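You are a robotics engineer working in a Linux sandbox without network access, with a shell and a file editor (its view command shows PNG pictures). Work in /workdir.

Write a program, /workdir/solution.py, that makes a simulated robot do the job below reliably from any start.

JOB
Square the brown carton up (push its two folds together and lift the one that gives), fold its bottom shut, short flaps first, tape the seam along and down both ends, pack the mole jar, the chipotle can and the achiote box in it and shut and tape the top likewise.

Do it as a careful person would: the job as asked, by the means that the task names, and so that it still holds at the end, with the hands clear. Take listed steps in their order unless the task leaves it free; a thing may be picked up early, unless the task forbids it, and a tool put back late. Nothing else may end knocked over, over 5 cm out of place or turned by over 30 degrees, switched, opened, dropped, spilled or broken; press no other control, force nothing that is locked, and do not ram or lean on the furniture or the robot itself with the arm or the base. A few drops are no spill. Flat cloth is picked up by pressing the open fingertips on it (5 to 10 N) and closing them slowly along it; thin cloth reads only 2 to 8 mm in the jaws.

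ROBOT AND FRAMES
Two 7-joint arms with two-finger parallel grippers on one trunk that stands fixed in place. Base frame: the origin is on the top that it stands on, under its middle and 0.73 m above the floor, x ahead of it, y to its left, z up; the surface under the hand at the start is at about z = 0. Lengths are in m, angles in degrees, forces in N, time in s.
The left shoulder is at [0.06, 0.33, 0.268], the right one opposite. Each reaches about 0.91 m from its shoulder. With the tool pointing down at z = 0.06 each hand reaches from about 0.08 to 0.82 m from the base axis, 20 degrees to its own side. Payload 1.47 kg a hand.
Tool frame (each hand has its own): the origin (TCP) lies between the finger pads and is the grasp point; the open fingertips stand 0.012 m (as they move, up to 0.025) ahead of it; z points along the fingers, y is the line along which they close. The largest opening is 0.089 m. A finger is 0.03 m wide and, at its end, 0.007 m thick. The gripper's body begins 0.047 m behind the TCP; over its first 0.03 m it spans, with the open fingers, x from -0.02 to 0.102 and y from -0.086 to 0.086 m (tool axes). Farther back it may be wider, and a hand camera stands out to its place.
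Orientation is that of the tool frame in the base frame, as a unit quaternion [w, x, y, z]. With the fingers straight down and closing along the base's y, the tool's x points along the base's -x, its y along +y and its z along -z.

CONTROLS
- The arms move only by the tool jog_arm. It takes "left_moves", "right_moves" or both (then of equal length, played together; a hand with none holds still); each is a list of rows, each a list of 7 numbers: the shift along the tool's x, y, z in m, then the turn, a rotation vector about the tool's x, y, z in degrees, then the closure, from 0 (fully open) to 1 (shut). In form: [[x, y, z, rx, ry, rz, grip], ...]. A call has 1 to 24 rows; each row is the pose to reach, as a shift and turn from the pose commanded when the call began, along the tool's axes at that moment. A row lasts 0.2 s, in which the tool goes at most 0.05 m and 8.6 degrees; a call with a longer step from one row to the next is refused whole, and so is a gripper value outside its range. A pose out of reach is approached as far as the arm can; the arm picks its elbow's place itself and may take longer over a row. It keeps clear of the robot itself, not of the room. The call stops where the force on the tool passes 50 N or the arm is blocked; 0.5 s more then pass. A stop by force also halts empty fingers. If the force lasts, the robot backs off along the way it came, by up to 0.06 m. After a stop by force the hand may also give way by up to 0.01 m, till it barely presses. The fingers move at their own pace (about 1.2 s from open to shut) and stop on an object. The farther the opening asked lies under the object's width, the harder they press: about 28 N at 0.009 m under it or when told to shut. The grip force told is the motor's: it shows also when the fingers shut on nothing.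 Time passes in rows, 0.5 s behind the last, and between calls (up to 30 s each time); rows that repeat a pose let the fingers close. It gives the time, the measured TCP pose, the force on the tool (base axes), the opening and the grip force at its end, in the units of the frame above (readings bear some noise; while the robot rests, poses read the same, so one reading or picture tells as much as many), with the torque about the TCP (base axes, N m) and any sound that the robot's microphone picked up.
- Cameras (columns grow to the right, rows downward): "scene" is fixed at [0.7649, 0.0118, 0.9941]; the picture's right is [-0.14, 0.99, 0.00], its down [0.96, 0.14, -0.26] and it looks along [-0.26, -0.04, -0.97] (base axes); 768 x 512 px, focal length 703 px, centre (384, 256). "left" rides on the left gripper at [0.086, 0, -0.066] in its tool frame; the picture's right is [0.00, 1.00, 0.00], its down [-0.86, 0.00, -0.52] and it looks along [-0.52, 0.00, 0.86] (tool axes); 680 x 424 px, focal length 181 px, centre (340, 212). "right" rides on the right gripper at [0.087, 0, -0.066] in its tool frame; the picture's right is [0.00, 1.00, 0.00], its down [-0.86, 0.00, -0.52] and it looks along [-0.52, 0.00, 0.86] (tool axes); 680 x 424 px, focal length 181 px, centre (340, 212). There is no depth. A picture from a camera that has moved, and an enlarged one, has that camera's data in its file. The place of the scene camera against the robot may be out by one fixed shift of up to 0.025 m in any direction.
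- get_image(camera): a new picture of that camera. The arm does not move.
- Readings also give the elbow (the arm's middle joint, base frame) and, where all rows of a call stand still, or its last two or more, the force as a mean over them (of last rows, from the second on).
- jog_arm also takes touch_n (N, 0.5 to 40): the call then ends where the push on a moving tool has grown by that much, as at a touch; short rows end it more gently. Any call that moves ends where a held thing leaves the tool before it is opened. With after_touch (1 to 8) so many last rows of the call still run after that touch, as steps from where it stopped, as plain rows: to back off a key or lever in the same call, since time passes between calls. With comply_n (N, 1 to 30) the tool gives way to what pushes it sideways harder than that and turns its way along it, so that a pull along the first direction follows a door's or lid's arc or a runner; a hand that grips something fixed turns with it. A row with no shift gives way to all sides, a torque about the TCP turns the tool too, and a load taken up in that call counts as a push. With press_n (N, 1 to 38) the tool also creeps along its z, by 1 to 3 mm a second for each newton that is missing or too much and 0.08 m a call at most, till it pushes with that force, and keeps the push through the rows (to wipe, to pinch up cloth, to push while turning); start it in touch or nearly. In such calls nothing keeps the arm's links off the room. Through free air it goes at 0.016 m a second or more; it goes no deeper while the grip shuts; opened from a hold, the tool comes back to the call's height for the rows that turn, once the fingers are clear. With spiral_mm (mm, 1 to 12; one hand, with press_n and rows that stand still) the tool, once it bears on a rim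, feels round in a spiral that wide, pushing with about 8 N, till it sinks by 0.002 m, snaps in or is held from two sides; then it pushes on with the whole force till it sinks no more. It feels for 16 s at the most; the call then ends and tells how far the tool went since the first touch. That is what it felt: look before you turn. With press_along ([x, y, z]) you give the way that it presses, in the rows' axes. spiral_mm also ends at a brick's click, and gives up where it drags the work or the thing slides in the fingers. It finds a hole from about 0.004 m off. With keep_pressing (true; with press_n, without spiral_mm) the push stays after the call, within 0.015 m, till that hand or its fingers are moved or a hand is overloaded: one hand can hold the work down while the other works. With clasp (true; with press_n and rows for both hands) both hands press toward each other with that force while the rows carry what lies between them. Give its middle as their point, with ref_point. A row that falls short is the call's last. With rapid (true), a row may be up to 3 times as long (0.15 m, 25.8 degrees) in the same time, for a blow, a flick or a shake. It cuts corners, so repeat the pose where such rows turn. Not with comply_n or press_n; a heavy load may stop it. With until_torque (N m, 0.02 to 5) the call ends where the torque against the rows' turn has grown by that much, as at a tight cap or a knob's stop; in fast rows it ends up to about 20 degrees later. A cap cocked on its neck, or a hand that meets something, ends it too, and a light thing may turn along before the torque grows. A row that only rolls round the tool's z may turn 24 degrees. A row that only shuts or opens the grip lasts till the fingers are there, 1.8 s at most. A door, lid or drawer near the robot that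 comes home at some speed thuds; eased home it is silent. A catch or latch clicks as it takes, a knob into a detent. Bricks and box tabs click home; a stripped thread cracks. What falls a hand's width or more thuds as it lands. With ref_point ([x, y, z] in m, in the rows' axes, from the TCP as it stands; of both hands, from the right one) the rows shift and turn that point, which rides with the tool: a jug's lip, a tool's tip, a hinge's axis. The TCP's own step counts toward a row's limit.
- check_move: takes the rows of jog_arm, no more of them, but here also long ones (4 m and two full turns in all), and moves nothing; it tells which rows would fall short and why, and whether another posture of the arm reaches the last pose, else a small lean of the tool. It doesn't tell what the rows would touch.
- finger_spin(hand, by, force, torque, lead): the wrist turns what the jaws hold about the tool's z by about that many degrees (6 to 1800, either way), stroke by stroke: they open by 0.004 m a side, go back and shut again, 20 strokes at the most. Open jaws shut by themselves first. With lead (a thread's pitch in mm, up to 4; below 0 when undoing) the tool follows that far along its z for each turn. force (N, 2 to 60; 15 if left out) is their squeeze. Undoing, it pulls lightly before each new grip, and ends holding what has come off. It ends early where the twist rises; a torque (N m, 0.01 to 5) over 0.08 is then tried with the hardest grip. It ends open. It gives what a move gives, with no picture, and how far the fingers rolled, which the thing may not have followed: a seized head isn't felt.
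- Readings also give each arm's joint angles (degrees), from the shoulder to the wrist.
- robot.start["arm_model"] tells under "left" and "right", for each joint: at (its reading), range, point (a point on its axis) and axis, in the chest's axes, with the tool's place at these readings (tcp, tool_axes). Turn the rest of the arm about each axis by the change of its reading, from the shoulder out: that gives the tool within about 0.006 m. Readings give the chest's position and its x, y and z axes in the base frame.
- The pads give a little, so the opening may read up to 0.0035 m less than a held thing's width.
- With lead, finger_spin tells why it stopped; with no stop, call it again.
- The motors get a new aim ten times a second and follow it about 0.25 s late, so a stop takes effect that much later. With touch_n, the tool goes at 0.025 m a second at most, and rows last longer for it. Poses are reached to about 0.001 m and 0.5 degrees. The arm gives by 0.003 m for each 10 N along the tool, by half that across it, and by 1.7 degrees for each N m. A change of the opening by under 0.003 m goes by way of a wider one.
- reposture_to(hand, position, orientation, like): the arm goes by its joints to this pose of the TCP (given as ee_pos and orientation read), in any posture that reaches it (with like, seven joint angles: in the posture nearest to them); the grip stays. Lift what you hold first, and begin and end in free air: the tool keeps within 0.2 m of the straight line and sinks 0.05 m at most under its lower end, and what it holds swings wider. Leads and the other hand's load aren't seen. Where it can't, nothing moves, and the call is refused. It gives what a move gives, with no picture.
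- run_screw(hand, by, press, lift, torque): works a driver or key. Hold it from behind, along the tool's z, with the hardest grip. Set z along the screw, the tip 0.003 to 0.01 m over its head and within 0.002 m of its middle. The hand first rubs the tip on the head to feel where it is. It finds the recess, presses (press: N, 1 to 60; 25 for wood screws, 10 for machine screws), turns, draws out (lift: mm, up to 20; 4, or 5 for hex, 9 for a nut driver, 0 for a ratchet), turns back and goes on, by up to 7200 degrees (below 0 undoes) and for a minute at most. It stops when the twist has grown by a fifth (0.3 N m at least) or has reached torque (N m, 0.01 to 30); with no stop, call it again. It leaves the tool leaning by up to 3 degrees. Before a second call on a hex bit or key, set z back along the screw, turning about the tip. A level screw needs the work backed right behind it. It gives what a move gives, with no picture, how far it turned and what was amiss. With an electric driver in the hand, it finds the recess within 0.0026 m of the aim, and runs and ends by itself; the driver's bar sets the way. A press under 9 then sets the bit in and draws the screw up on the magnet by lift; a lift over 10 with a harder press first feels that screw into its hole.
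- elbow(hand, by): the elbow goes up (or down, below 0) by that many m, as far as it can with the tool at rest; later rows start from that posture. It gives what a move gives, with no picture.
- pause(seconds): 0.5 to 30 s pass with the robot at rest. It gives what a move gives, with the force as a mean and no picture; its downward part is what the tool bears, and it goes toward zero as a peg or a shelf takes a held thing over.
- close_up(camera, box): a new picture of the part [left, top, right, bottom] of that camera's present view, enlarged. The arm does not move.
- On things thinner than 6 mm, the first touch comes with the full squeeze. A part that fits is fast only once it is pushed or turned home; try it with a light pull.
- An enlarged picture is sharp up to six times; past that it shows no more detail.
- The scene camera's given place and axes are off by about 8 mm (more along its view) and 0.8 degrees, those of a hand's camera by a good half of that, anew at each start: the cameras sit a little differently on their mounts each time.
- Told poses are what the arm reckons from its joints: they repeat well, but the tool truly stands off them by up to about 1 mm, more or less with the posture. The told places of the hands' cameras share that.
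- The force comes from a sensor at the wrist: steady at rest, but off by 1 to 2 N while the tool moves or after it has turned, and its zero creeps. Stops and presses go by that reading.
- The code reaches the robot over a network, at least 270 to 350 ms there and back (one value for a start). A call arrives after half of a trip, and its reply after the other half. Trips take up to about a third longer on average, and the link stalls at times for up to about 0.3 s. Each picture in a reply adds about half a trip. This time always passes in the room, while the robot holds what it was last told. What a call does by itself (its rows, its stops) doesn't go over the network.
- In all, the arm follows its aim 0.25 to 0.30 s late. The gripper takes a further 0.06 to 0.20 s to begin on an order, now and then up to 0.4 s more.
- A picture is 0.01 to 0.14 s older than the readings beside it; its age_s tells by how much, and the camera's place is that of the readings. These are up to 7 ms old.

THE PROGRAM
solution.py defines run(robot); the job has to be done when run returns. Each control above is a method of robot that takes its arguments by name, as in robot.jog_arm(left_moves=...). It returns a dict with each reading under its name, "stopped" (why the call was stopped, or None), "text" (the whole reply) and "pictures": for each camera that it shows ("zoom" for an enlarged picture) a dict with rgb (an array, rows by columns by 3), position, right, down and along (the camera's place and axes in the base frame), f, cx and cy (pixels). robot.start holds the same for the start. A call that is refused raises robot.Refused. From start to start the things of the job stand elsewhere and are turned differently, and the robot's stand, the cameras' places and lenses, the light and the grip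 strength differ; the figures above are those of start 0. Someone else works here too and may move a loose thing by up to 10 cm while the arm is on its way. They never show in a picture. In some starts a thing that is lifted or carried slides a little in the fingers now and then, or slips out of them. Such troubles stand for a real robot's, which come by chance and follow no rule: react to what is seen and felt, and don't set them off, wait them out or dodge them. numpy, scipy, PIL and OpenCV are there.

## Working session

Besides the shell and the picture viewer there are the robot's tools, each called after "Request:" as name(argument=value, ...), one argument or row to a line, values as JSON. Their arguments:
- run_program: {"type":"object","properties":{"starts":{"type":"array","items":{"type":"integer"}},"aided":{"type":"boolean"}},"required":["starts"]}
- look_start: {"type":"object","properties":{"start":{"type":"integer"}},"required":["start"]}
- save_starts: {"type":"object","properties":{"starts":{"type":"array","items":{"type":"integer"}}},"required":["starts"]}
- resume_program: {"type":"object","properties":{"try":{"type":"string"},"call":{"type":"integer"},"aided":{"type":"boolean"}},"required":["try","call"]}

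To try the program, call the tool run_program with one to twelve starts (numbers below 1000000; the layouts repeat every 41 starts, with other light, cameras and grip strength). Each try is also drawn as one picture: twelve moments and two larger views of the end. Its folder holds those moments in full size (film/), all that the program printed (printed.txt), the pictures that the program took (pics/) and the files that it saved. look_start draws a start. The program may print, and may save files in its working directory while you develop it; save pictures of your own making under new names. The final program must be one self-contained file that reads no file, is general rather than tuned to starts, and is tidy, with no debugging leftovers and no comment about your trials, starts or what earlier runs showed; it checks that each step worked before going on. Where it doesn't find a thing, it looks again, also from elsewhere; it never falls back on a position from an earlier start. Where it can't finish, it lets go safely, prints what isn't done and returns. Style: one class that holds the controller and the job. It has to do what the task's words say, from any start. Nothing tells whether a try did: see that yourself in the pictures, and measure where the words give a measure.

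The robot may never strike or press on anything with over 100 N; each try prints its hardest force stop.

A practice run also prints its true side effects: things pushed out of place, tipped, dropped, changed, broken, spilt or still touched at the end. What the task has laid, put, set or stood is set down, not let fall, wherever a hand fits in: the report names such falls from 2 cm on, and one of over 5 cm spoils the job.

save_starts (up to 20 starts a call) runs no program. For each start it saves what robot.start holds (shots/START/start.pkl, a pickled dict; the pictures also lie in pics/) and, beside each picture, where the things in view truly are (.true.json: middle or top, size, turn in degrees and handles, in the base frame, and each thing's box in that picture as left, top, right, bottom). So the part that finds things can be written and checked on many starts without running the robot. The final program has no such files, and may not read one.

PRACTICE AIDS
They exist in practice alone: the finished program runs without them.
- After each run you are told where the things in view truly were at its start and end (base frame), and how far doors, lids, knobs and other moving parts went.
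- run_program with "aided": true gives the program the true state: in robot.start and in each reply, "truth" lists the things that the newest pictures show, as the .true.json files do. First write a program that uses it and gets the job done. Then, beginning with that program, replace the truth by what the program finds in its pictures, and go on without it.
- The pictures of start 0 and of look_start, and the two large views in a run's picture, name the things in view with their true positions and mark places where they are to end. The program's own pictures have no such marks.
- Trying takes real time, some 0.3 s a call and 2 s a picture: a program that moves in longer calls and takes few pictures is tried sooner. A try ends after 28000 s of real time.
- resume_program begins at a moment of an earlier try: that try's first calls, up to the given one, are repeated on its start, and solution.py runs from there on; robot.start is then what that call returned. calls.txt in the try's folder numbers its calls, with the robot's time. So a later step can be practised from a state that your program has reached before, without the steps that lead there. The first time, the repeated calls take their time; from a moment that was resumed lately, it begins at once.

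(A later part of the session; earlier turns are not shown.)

View /tmp/m.png

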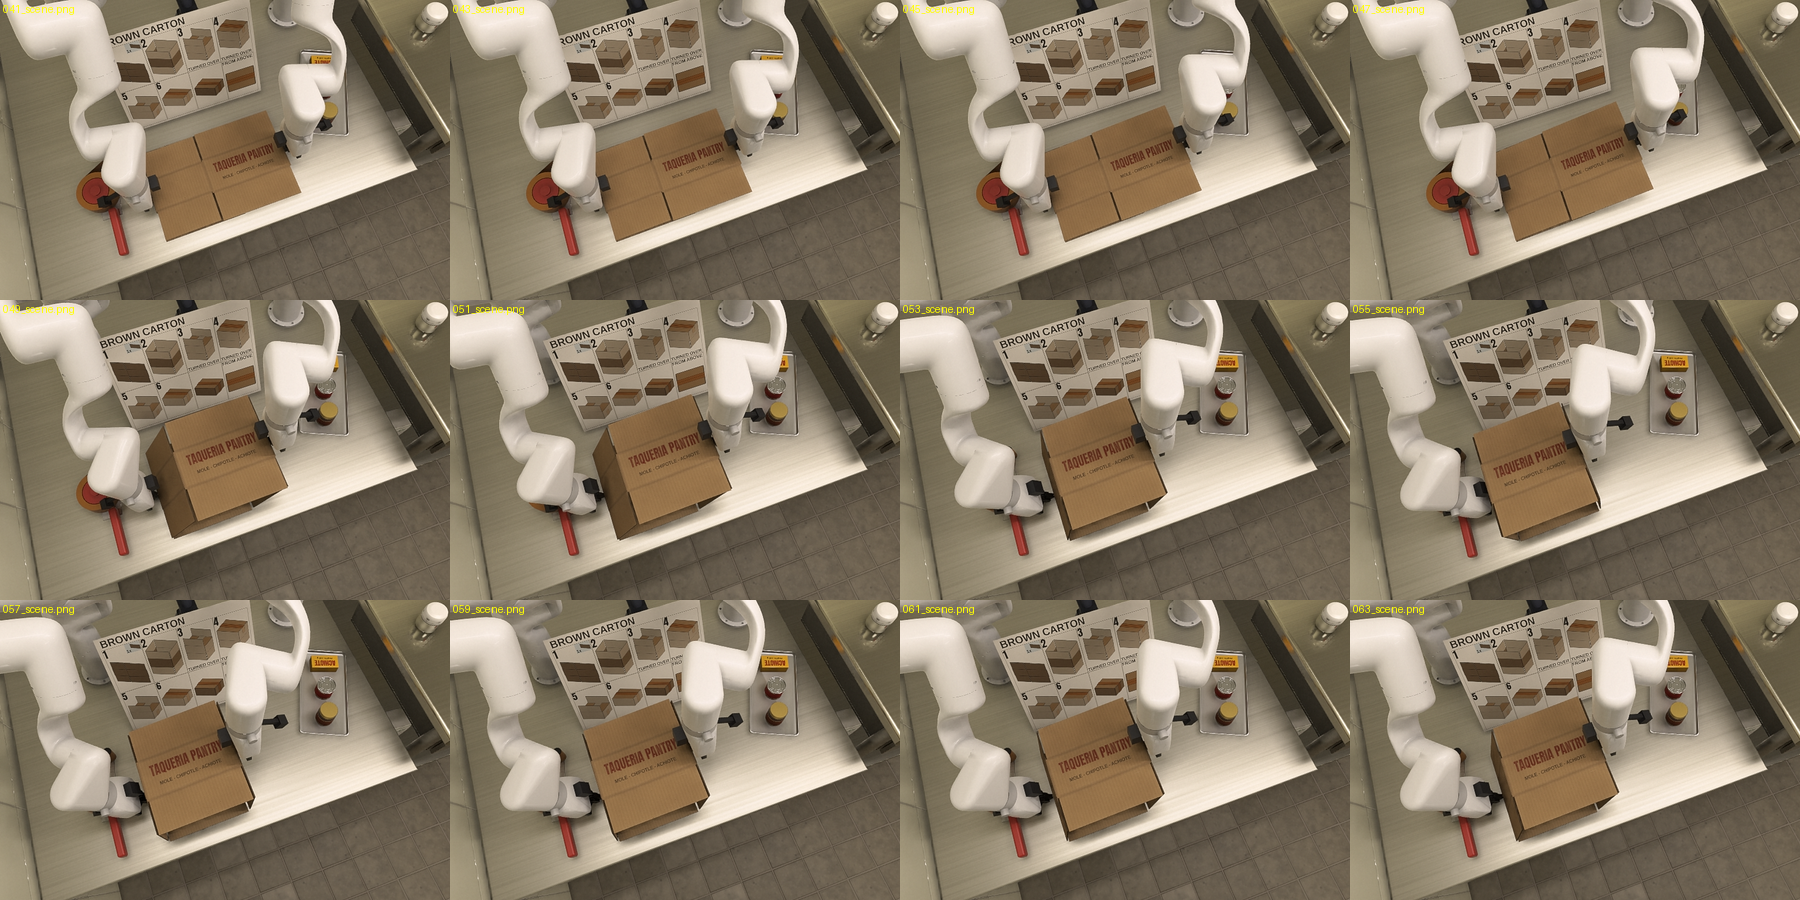

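```bash
cd /workdir
cat >> dev/lib.py <<'E'
def loadpic(f):
    import json; from PIL import Image
    c={k:np.array(v) if isinstance(v,list) else v for k,v in json.load(open(f[:-4]+'.json')).items()}; c['rgb']=np.array(Image.open(f).convert('RGB')); return c
def plane_view(c,o,eu,ev,w,h,res):
    import cv2
    U,W=np.meshgrid((np.arange(int(w/res))+.5)*res-w/2,(np.arange(int(h/res))+.5)*res-h/2)
    uv=proj(c,np.array(o)+U[...,None]*np.array(eu)+W[...,None]*np.array(ev)).astype(np.float32)-.5
    return cv2.remap(c['rgb'],uv[...,0],uv[...,1],cv2.INTER_LINEAR)
def grid(im,res,step=.01):
    import cv2
    o=im.copy(); H,W=im.shape[:2]
    for k in range(-60,61):
        col=(0,255,255) if k%5 else (0,0,255)
        x=int(W/2+k*step/res); y=int(H/2+k*step/res)
        cv2.line(o,(x,0),(x,H),col); cv2.line(o,(0,y),(W,y),col)
    o=cv2.addWeighted(im,.7,o,.3,0); cv2.circle(o,(W//2,H//2),4,(255,0,255)); return o
E
cat > /tmp/t.py <<'E'
import sys; sys.path.insert(0,'/workdir/dev')
from lib import *
from PIL import Image
c=loadpic('/workdir/runs/005_start0/pics/008_zoom.png')
e=rot(UP,170)@V(1,0,0); n=np.cross(UP,e)
ims=[grid(plane_view(c,V(.589,-.457,z)+.1*e,e,-n,.34,.14,.0004),.0004) for z in (.055,.04)]
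c=loadpic('/workdir/runs/007_start27/pics/008_zoom.png')
i2=[grid(plane_view(c,V(.5,-.2,.25),UP,V(1,0,0),.2,.28,.0004),.0004)]
c=loadpic('/workdir/runs/007_start27/pics/012_zoom.png')
i2+=[grid(plane_view(c,V(.5,-.2,.25),UP,V(1,0,0),.2,.28,.0004),.0004)]
Image.fromarray(np.hstack([np.vstack(ims)]+i2)).save('/tmp/m.png')
E
python3 /tmp/t.py
```

```text
(no output)
```

View /tmp/m.png

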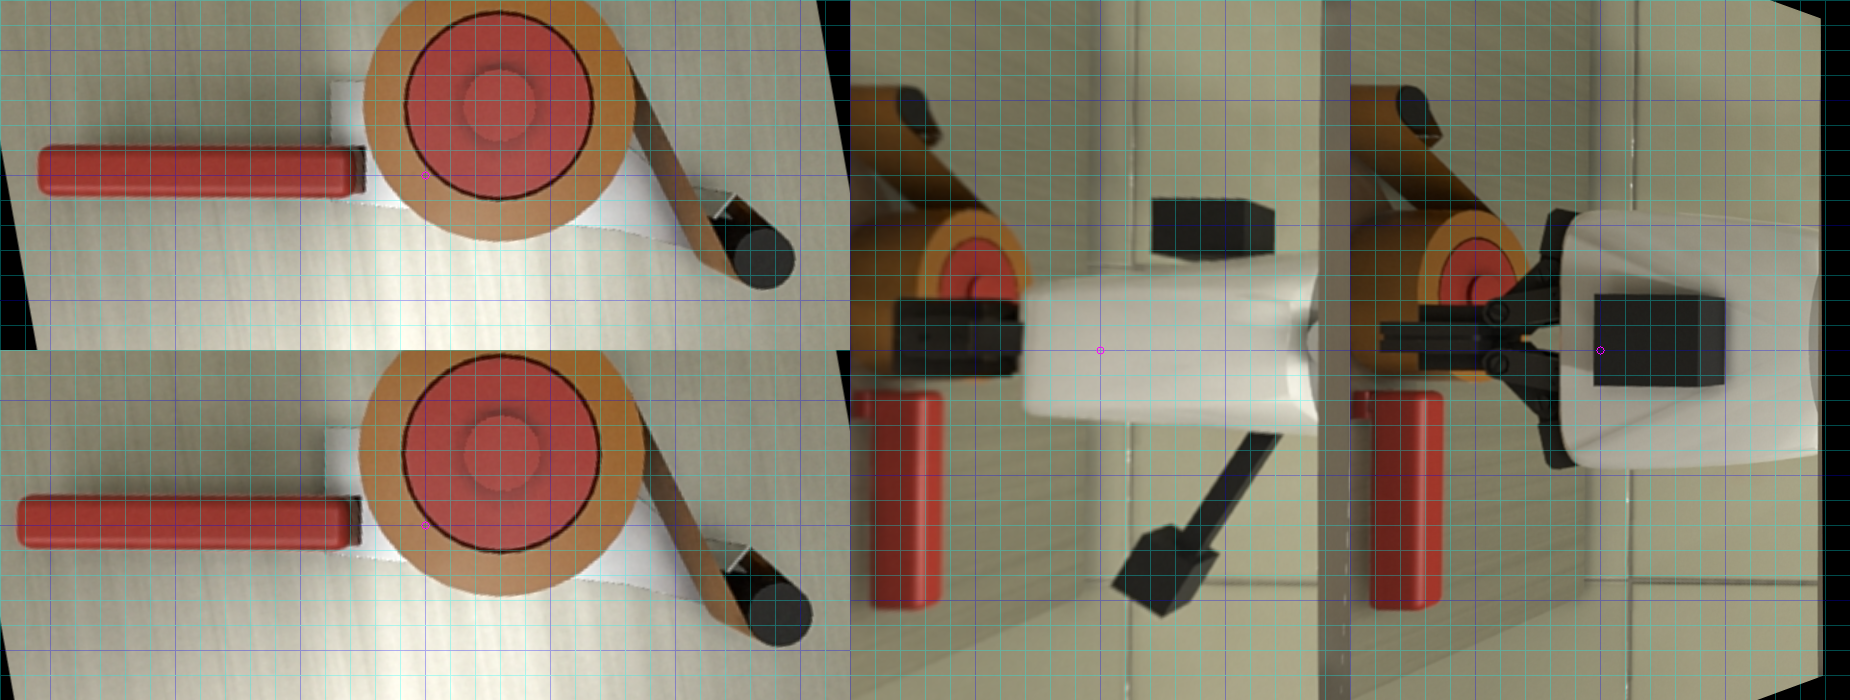

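```bash
cd /workdir
cat > /tmp/t.py <<'E'
import sys; sys.path.insert(0,'/workdir/dev')
from lib import *
from PIL import Image
import cv2
# link index, point at zero readings relative to shoulder, radius
S=[(0,0,0,-.2,.055),(0,0,0,-.1,.055),(0,0,0,0,.06),(1,0,.07,0,.055),(1,0,.075,.07,.05),(1,0,.04,.13,.05),(1,0,0,.19,.052),(2,.02,0,.25,.052),(2,.0525,0,.293,.052),
(3,.0525,-.06,.293,.05),(3,.0,-.065,.33,.04),(3,-.025,-.05,.39,.04),(3,-.025,0,.46,.047),(4,-.025,0,.52,.045),(4,-.025,.05,.57,.035),(4,-.025,.06,.635,.04),(5,-.025,0,.635,.047),(5,-.101,0,.635,.047),(5,-.101,0,.69,.042)]
def links(A,q):
    t=np.radians(q-A.at); Rs=np.eye(3)+np.sin(t)[:,None,None]*A.K+(1-np.cos(t))[:,None,None]*A.K2
    R=np.eye(3); p=np.zeros(3); out=[]
    for i in range(7):
        P=R@A.pt[i]+p; R=R@Rs[i]; p=P-R@A.pt[i]; out.append((R,p))
    return out
ims=[]
for s in (11,33,16,4):
    d=pickle.load(open(f'/workdir/shots/{s}/start.pkl','rb')); c=d['pictures']['scene']; im=c['rgb'].copy()
    for h in HANDS:
        A=Arm(d['arm_model'][h]); L0=links(A,np.zeros(7)); L=links(A,A.at)
        for k,x,y,z,r in S:
            P=L[k][0]@(L0[k][0].T@(A.pt[0]+V(x,y,z)-L0[k][1]))+L[k][1]
            dd=(P-c['position'])@c['along']
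            if dd>.05: cv2.circle(im,tuple(proj(c,P).astype(int).tolist()),int(r*c['f']/dd),[(255,0,0),(0,160,0),(0,0,255),(255,0,255),(0,200,200),(255,128,0)][k],1)
    ims.append(im[:340])
Image.fromarray(np.vstack([np.hstack(ims[:2]),np.hstack(ims[2:])])).save('/tmp/m.png')
E
python3 /tmp/t.py
```

```text
(no output)
```

View /tmp/m.png

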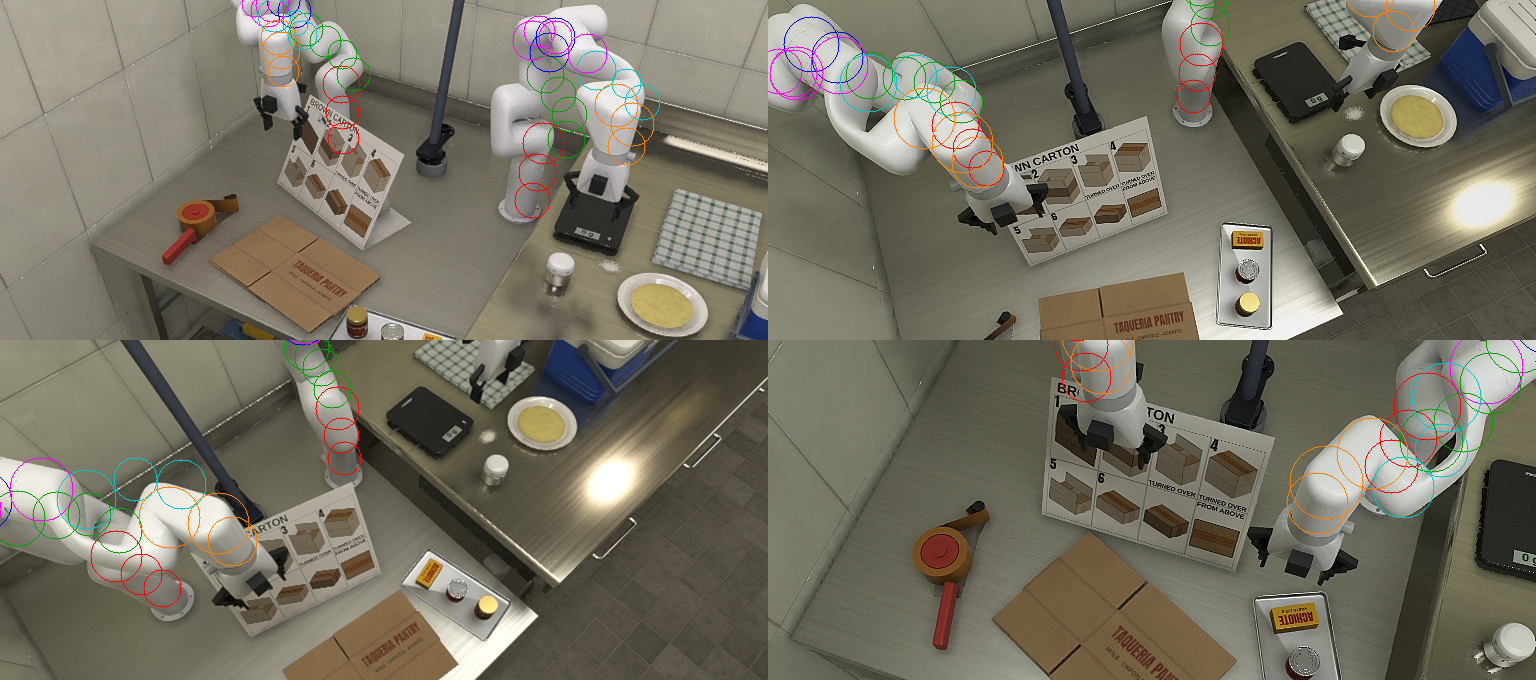

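```bash
cd /workdir; python3 - <<'E'
import re
s=open('/tmp/t.py').read()
a=s.index('S=['); b=s.index('def links')
s=s[:a]+'''S=[(0,0,0,-.2,.05),(0,0,0,-.1,.05),(0,0,0,0,.055),(1,0,-.09,0,.052),(1,0,-.09,.07,.048),(1,0,-.06,.13,.05),(1,0,0,.17,.05),(2,.02,0,.24,.05),(2,.0525,0,.293,.048),
(3,.0525,.09,.293,.045),(3,.0,.09,.33,.042),(3,-.025,.06,.39,.042),(3,-.025,0,.44,.045),(4,-.025,0,.5,.043),(4,-.025,-.055,.56,.035),(4,-.025,-.06,.635,.04),(5,-.025,0,.635,.045),(5,-.025,.04,.635,.04),(5,-.101,0,.635,.047),(5,-.101,0,.69,.042)]
'''+s[b:]
open('/workdir/dev/overlay.py','w').write(s)
E
python3 dev/overlay.py
cat > /tmp/t.py <<'E'
import sys; sys.path.insert(0,'/workdir/dev'); sys.path.insert(0,'/workdir')
from lib import *
from tab import truth
from PIL import Image
for s in range(41):
    T=truth(s)
    if 'kitchen timer' in T: print(s,T['kitchen timer']['centre'][:2],T['kitchen timer']['yaw'],end='; ')
ims=[]
for s in (33,20,11):
    d=pickle.load(open(f'/workdir/shots/{s}/start.pkl','rb')); c=d['pictures']['scene']
    ims.append(grid(plane_view(c,V(.5,0,0),V(0,1,0),V(1,0,0),2.,1.6,.004),.004,.1)[:300])
a=np.array(Image.open('/tmp/m.png'))[:,:1500]
Image.fromarray(np.vstack([a,np.hstack(ims)])).save('/tmp/m.png')
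E
python3 /tmp/t.py
```

```text
4 [0.41, 0.56] 80.0; 5 [0.41, 0.61] 80.0; 11 [0.46, 0.56] 80.0; 12 [0.46, 0.56] 80.0; 15 [0.36, 0.56] 80.0; 16 [0.46, 0.56] 80.0; 17 [-0.141, 0.651] 125.0; 18 [0.41, 0.61] 80.0; 21 [0.46, 0.66] 80.0; 23 [0.46, 0.56] 80.0; 25 [0.41, 0.61] 80.0; 28 [0.36, 0.56] 80.0; 29 [0.46, 0.61] 80.0; 30 [0.56, 0.56] 80.0; 31 [0.46, 0.56] 80.0; 32 [0.41, 0.61] 80.0; 33 [0.46, 0.56] 80.0; 34 [0.46, 0.56] 80.0; 36 [0.41, 0.61] 80.0; 37 [0.36, 0.56] 80.0; 39 [0.46, 0.56] 80.0; 
```

View /tmp/m.png

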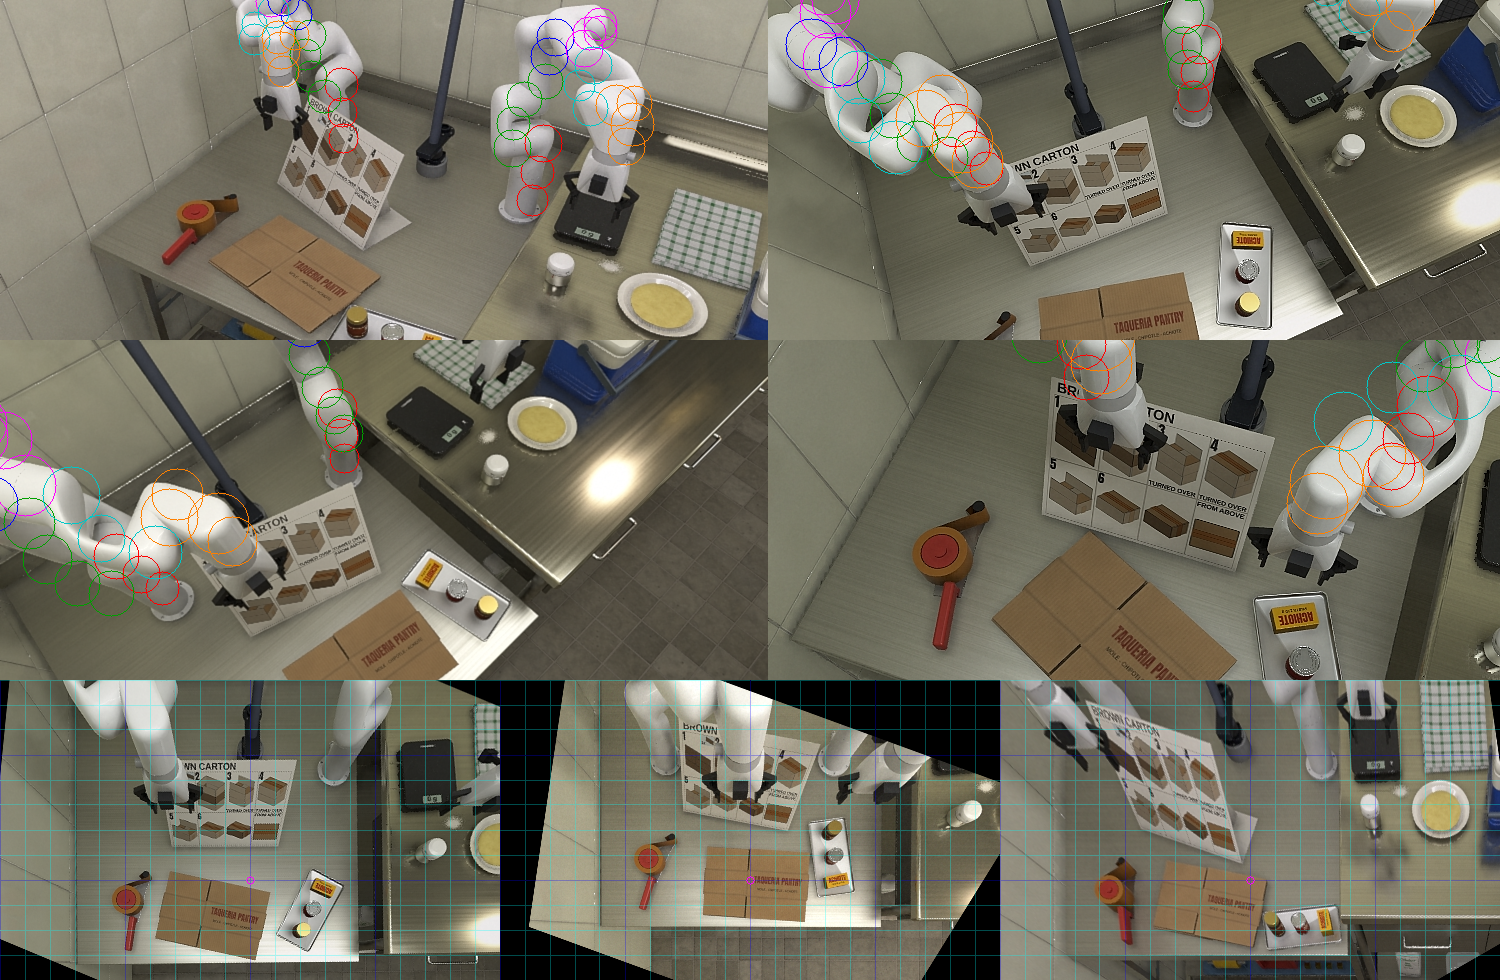

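```bash
cd /workdir
cat >> dev/lib.py <<'E'
def lookat(cam,P,up):
    """tool pose that puts the hand camera at cam looking at P with tool x toward up"""
    a=unit(np.array(P)-cam); Rc=frame(a,up); R=Rc@rot([0,1,0],31.1)
    return np.array(cam)-R@V(.086,0,-.066),R
E
cat > solution.py <<'E'
import sys; sys.path.insert(0,'/workdir/dev')
from lib import *
def run(robot):
    b=B(Log(robot))
    T=b.truth(('scene','right')); g=T['red tape gun']
    e=rot(UP,g['yaw'])@V(1,0,0); G=np.array(g['handles'][0])+.045*e
    R=frame(-UP,-e)
    b.move(left=([.5,.25,.3],None,0),right=([.5,-.3,.3],None,.4))
    repost(b,'right',G+.15*UP,R)
    repost(b,'left',[.6,.25,.25],frame(-UP,[0.3,1,0]))
    b.go('right',G+.008*UP); b.go('right',g=1); print(b.o['right_gripper_width'],b.o['right_gripper_force'])
    b.r.get_image(camera='right')
    b.go('right',G+.2*UP,step=.02); o=b.r.pause(seconds=1); print(o['right_wrist_force'],o['right_torque'],o['right_gripper_width'])
    b.r.get_image(camera='right')
    b.go('right',[.6,-.25,.32],frame([1,0,0],UP)); o=b.r.pause(seconds=1); print(o['right_wrist_force'],o['right_torque'],o['right_gripper_width'],o['right_joint angles'])
    b.r.get_image(camera='right')
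    b.go('right',[.6,-.25,.24])
    p,R=lookat(V(.72,.02,.13),V(.6,-.216,-.08),UP); print(p,R)
    b.go('left',p,R)
    b.zoom('left',[.6,-.216,.04],.05)
    b.go('right',[.6,-.25,.19],touch_n=3,step=.003); print(b.p['right'],b.F('right'))
    b.zoom('left',[.6,-.216,.03],.05)
    b.go('right',b.p['right']-.003*UP); print(b.p['right'],b.F('right'),b.o['right_torque'],b.r.n)
    for d in (.01,.02,.03,.04):
        b.go('right',b.p['right']+V(0,d,0),step=.005); print(b.p['right'],b.F('right'),b.o['right_torque'],b.o['text'].split('chest axes')[1][50:])
    b.zoom('left',[.6,-.17,.03],.07); b.zoom('scene',[.6,-.17,.03],.07); print(b.r.n)
    for d in (.01,.02,.03):
        b.go('right',b.p['right']+V(0,d,d),step=.005); print(b.p['right'],b.F('right'),b.o['right_torque'],b.o['text'].split('chest axes')[1][50:])
    b.zoom('left',[.6,-.13,.05],.09); b.zoom('scene',[.6,-.13,.03],.1); b.show()
E
cat > last.sh <<'E'
#!/bin/bash
# usage: last.sh cols width pattern [n]
cd /workdir; R=$(ls -d runs/* | sort -V | tail -1); python3 mont.py $1 $2 $(ls $R/pics/*$3.png | sort -V | tail -${4:-99}); tail -1 $R/calls.txt; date
E
chmod +x last.sh
```

```text
(no output)
```

Request:
run_program(
  starts=[27],
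  aided=true,
)

```text
start 27: the program crashed; ended at 35 s after 17 calls; force stops 0; side effects: tape gun is still touched; picture: runs/009_start27/film.png
truly, at the start (base frame, m): mole jar middle [0.476, 0.28, 0.038], turned -104.0 degrees; brown carton inside top [0.575, -0.16, 0.089], turned 90.0 degrees; chipotle can middle [0.389, 0.319, 0.027], turned -122.0 degrees; achiote box middle [0.302, 0.358, 0.019], turned -110.0 degrees; carton leaflet middle [0.22, -0.075, 0.133], turned 90.0 degrees; brown carton left top flap middle [0.44, -0.195, 0.009], turned to 0.0 degrees (shut 90.0, open 0.0); brown carton front top flap middle [0.436, -0.16, 0.002], turned to 0.0 degrees (shut 90.0, open 0.0); brown carton back top flap middle [0.436, 0.01, 0.012], turned to 0.0 degrees (shut 90.0, open 0.0); brown carton left wall middle [0.53, -0.195, 0.009], turned to 2.0 degrees (shut 90.0, open 0.0); aluminum tray middle [0.389, 0.319, 0.007], turned -114.0 degrees; brown carton back wall middle [0.53, 0.01, 0.012], turned to 178.0 degrees (shut 90.0, open 0.0); brown carton left bottom flap middle [0.62, -0.195, 0.009], turned to 0.0 degrees (shut 90.0, open 0.0); brown carton front bottom flap middle [0.624, -0.16, 0.002], turned to 0.0 degrees (shut 90.0, open 0.0); brown carton back bottom flap middle [0.624, 0.01, 0.012], turned to 0.0 degrees (shut 90.0, open 0.0); red tape gun middle [0.511, -0.415, 0.029], turned -180.0 degrees
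truly, at the end (base frame, m): mole jar middle [0.476, 0.28, 0.038], turned -104.0 degrees; brown carton inside top [0.575, -0.16, 0.089], turned 90.0 degrees; chipotle can middle [0.389, 0.319, 0.027], turned -122.0 degrees; achiote box middle [0.302, 0.358, 0.019], turned -110.0 degrees; red tape gun middle [0.608, -0.268, 0.191], turned 104.0 degrees; brown carton left bottom flap middle [0.62, -0.195, 0.009], turned to 0.0 degrees (shut 90.0, open 0.0); brown carton left wall middle [0.53, -0.195, 0.009], turned to 2.0 degrees (shut 90.0, open 0.0); brown carton front bottom flap middle [0.624, -0.16, 0.002], turned to 0.0 degrees (shut 90.0, open 0.0); brown carton back bottom flap middle [0.624, 0.01, 0.012], turned to 0.0 degrees (shut 90.0, open 0.0); brown carton back wall middle [0.53, 0.01, 0.012], turned to 178.0 degrees (shut 90.0, open 0.0); brown carton left top flap middle [0.44, -0.195, 0.009], turned to 0.0 degrees (shut 90.0, open 0.0); brown carton front top flap middle [0.436, -0.16, 0.002], turned to 0.0 degrees (shut 90.0, open 0.0); brown carton back top flap middle [0.436, 0.01, 0.012], turned to 0.0 degrees (shut 90.0, open 0.0); aluminum tray middle [0.389, 0.319, 0.007], turned -114.0 degrees; carton leaflet middle [0.22, -0.075, 0.133], turned 90.0 degrees
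truly, parts that move: brown carton left top flap turns from 90 (shut) to 0 (open) degrees: 0 at the start, 0 to 0 on the way, 0 at the end; brown carton front top flap turns from 90 (shut) to 0 (open) degrees: 0 at the start, 0 to 0 on the way, 0 at the end; brown carton back top flap turns from 90 (shut) to 0 (open) degrees: 0 at the start, 0 to 0 on the way, 0 at the end; brown carton left wall turns from 90 (shut) to 0 (open) degrees: 2 at the start, 2 to 2 on the way, 2 at the end; brown carton back wall turns from 90 (shut) to 0 (open) degrees: 178 at the start, 178 to 178 on the way, 178 at the end; brown carton left bottom flap turns from 90 (shut) to 0 (open) degrees: 0 at the start, 0 to 0 on the way, 0 at the end; brown carton front bottom flap turns from 90 (shut) to 0 (open) degrees: 0 at the start, 0 to 0 on the way, 0 at the end; brown carton back bottom flap turns from 90 (shut) to 0 (open) degrees: 0 at the start, 0 to 0 on the way, 0 at the end
0.0221 28.2
[0.9, 0.8, -4.2] [-0.03, -0.16, 0.0] 0.0221
[0.2, -0.1, -4.2] [0.08, 0.01, 0.01] 0.0221 [-17.2, 16.2, 36.5, 146.4, 18.8, -73.2, -15.3]
[ 0.6953 -0.0286  0.0363] [[-0.0578 -0.8914 -0.4496]
 [-0.1136  0.4532 -0.8841]
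 [ 0.9918 -0.     -0.1274]]
short left 0.26143673159294206 123.87694157702204 
Traceback (most recent call last):
  File "solution.py", line 19, in run
    b.go('left',p,R)
    ~~~~^^^^^^^^^^^^
  File "/workdir/dev/lib.py", line 53, in go
    def go(s,h,p=None,R=None,g=None,**kw): return s.move(**{h:(p,R,g)},**kw)
                                                  ~~~~~~^^^^^^^^^^^^^^^^^^^^
  File "/workdir/dev/lib.py", line 43, in move
    s.o=s.r.jog_arm(**args,**kw)
        ~~~~~~~~~~~^^^^^^^^^^^^^
  File "/workdir/dev/lib.py", line 97, in f
    o=getattr(s._r,n)(**k); s.n+=1; s.put(n,k,o); return o
Refused: row 1 steps farther than a row can; nothing moved
```

```bash
cd /workdir; ./last.sh 3 620 zoom
```

```text
16 34.4 s jog_arm
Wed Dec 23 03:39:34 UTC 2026ls: cannot access 'runs/009_start27/pics/*zoom.png': No such file or directory
Traceback (most recent call last):
AttributeError: '_idat' object has no attribute 'fileno'

During handling of the above exception, another exception occurred:

Traceback (most recent call last):
  File "/workdir/mont.py", line 12, in <module>
    if __name__=='__main__': mont(sys.argv[3:],int(sys.argv[1]),int(sys.argv[2]))
                             ~~~~^^^^^^^^^^^^^^^^^^^^^^^^^^^^^^^^^^^^^^^^^^^^^^^^
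  File "/workdir/mont.py", line 11, in mont
    W.save(out)
    ~~~~~~^^^^^
ValueError: cannot write empty image
```

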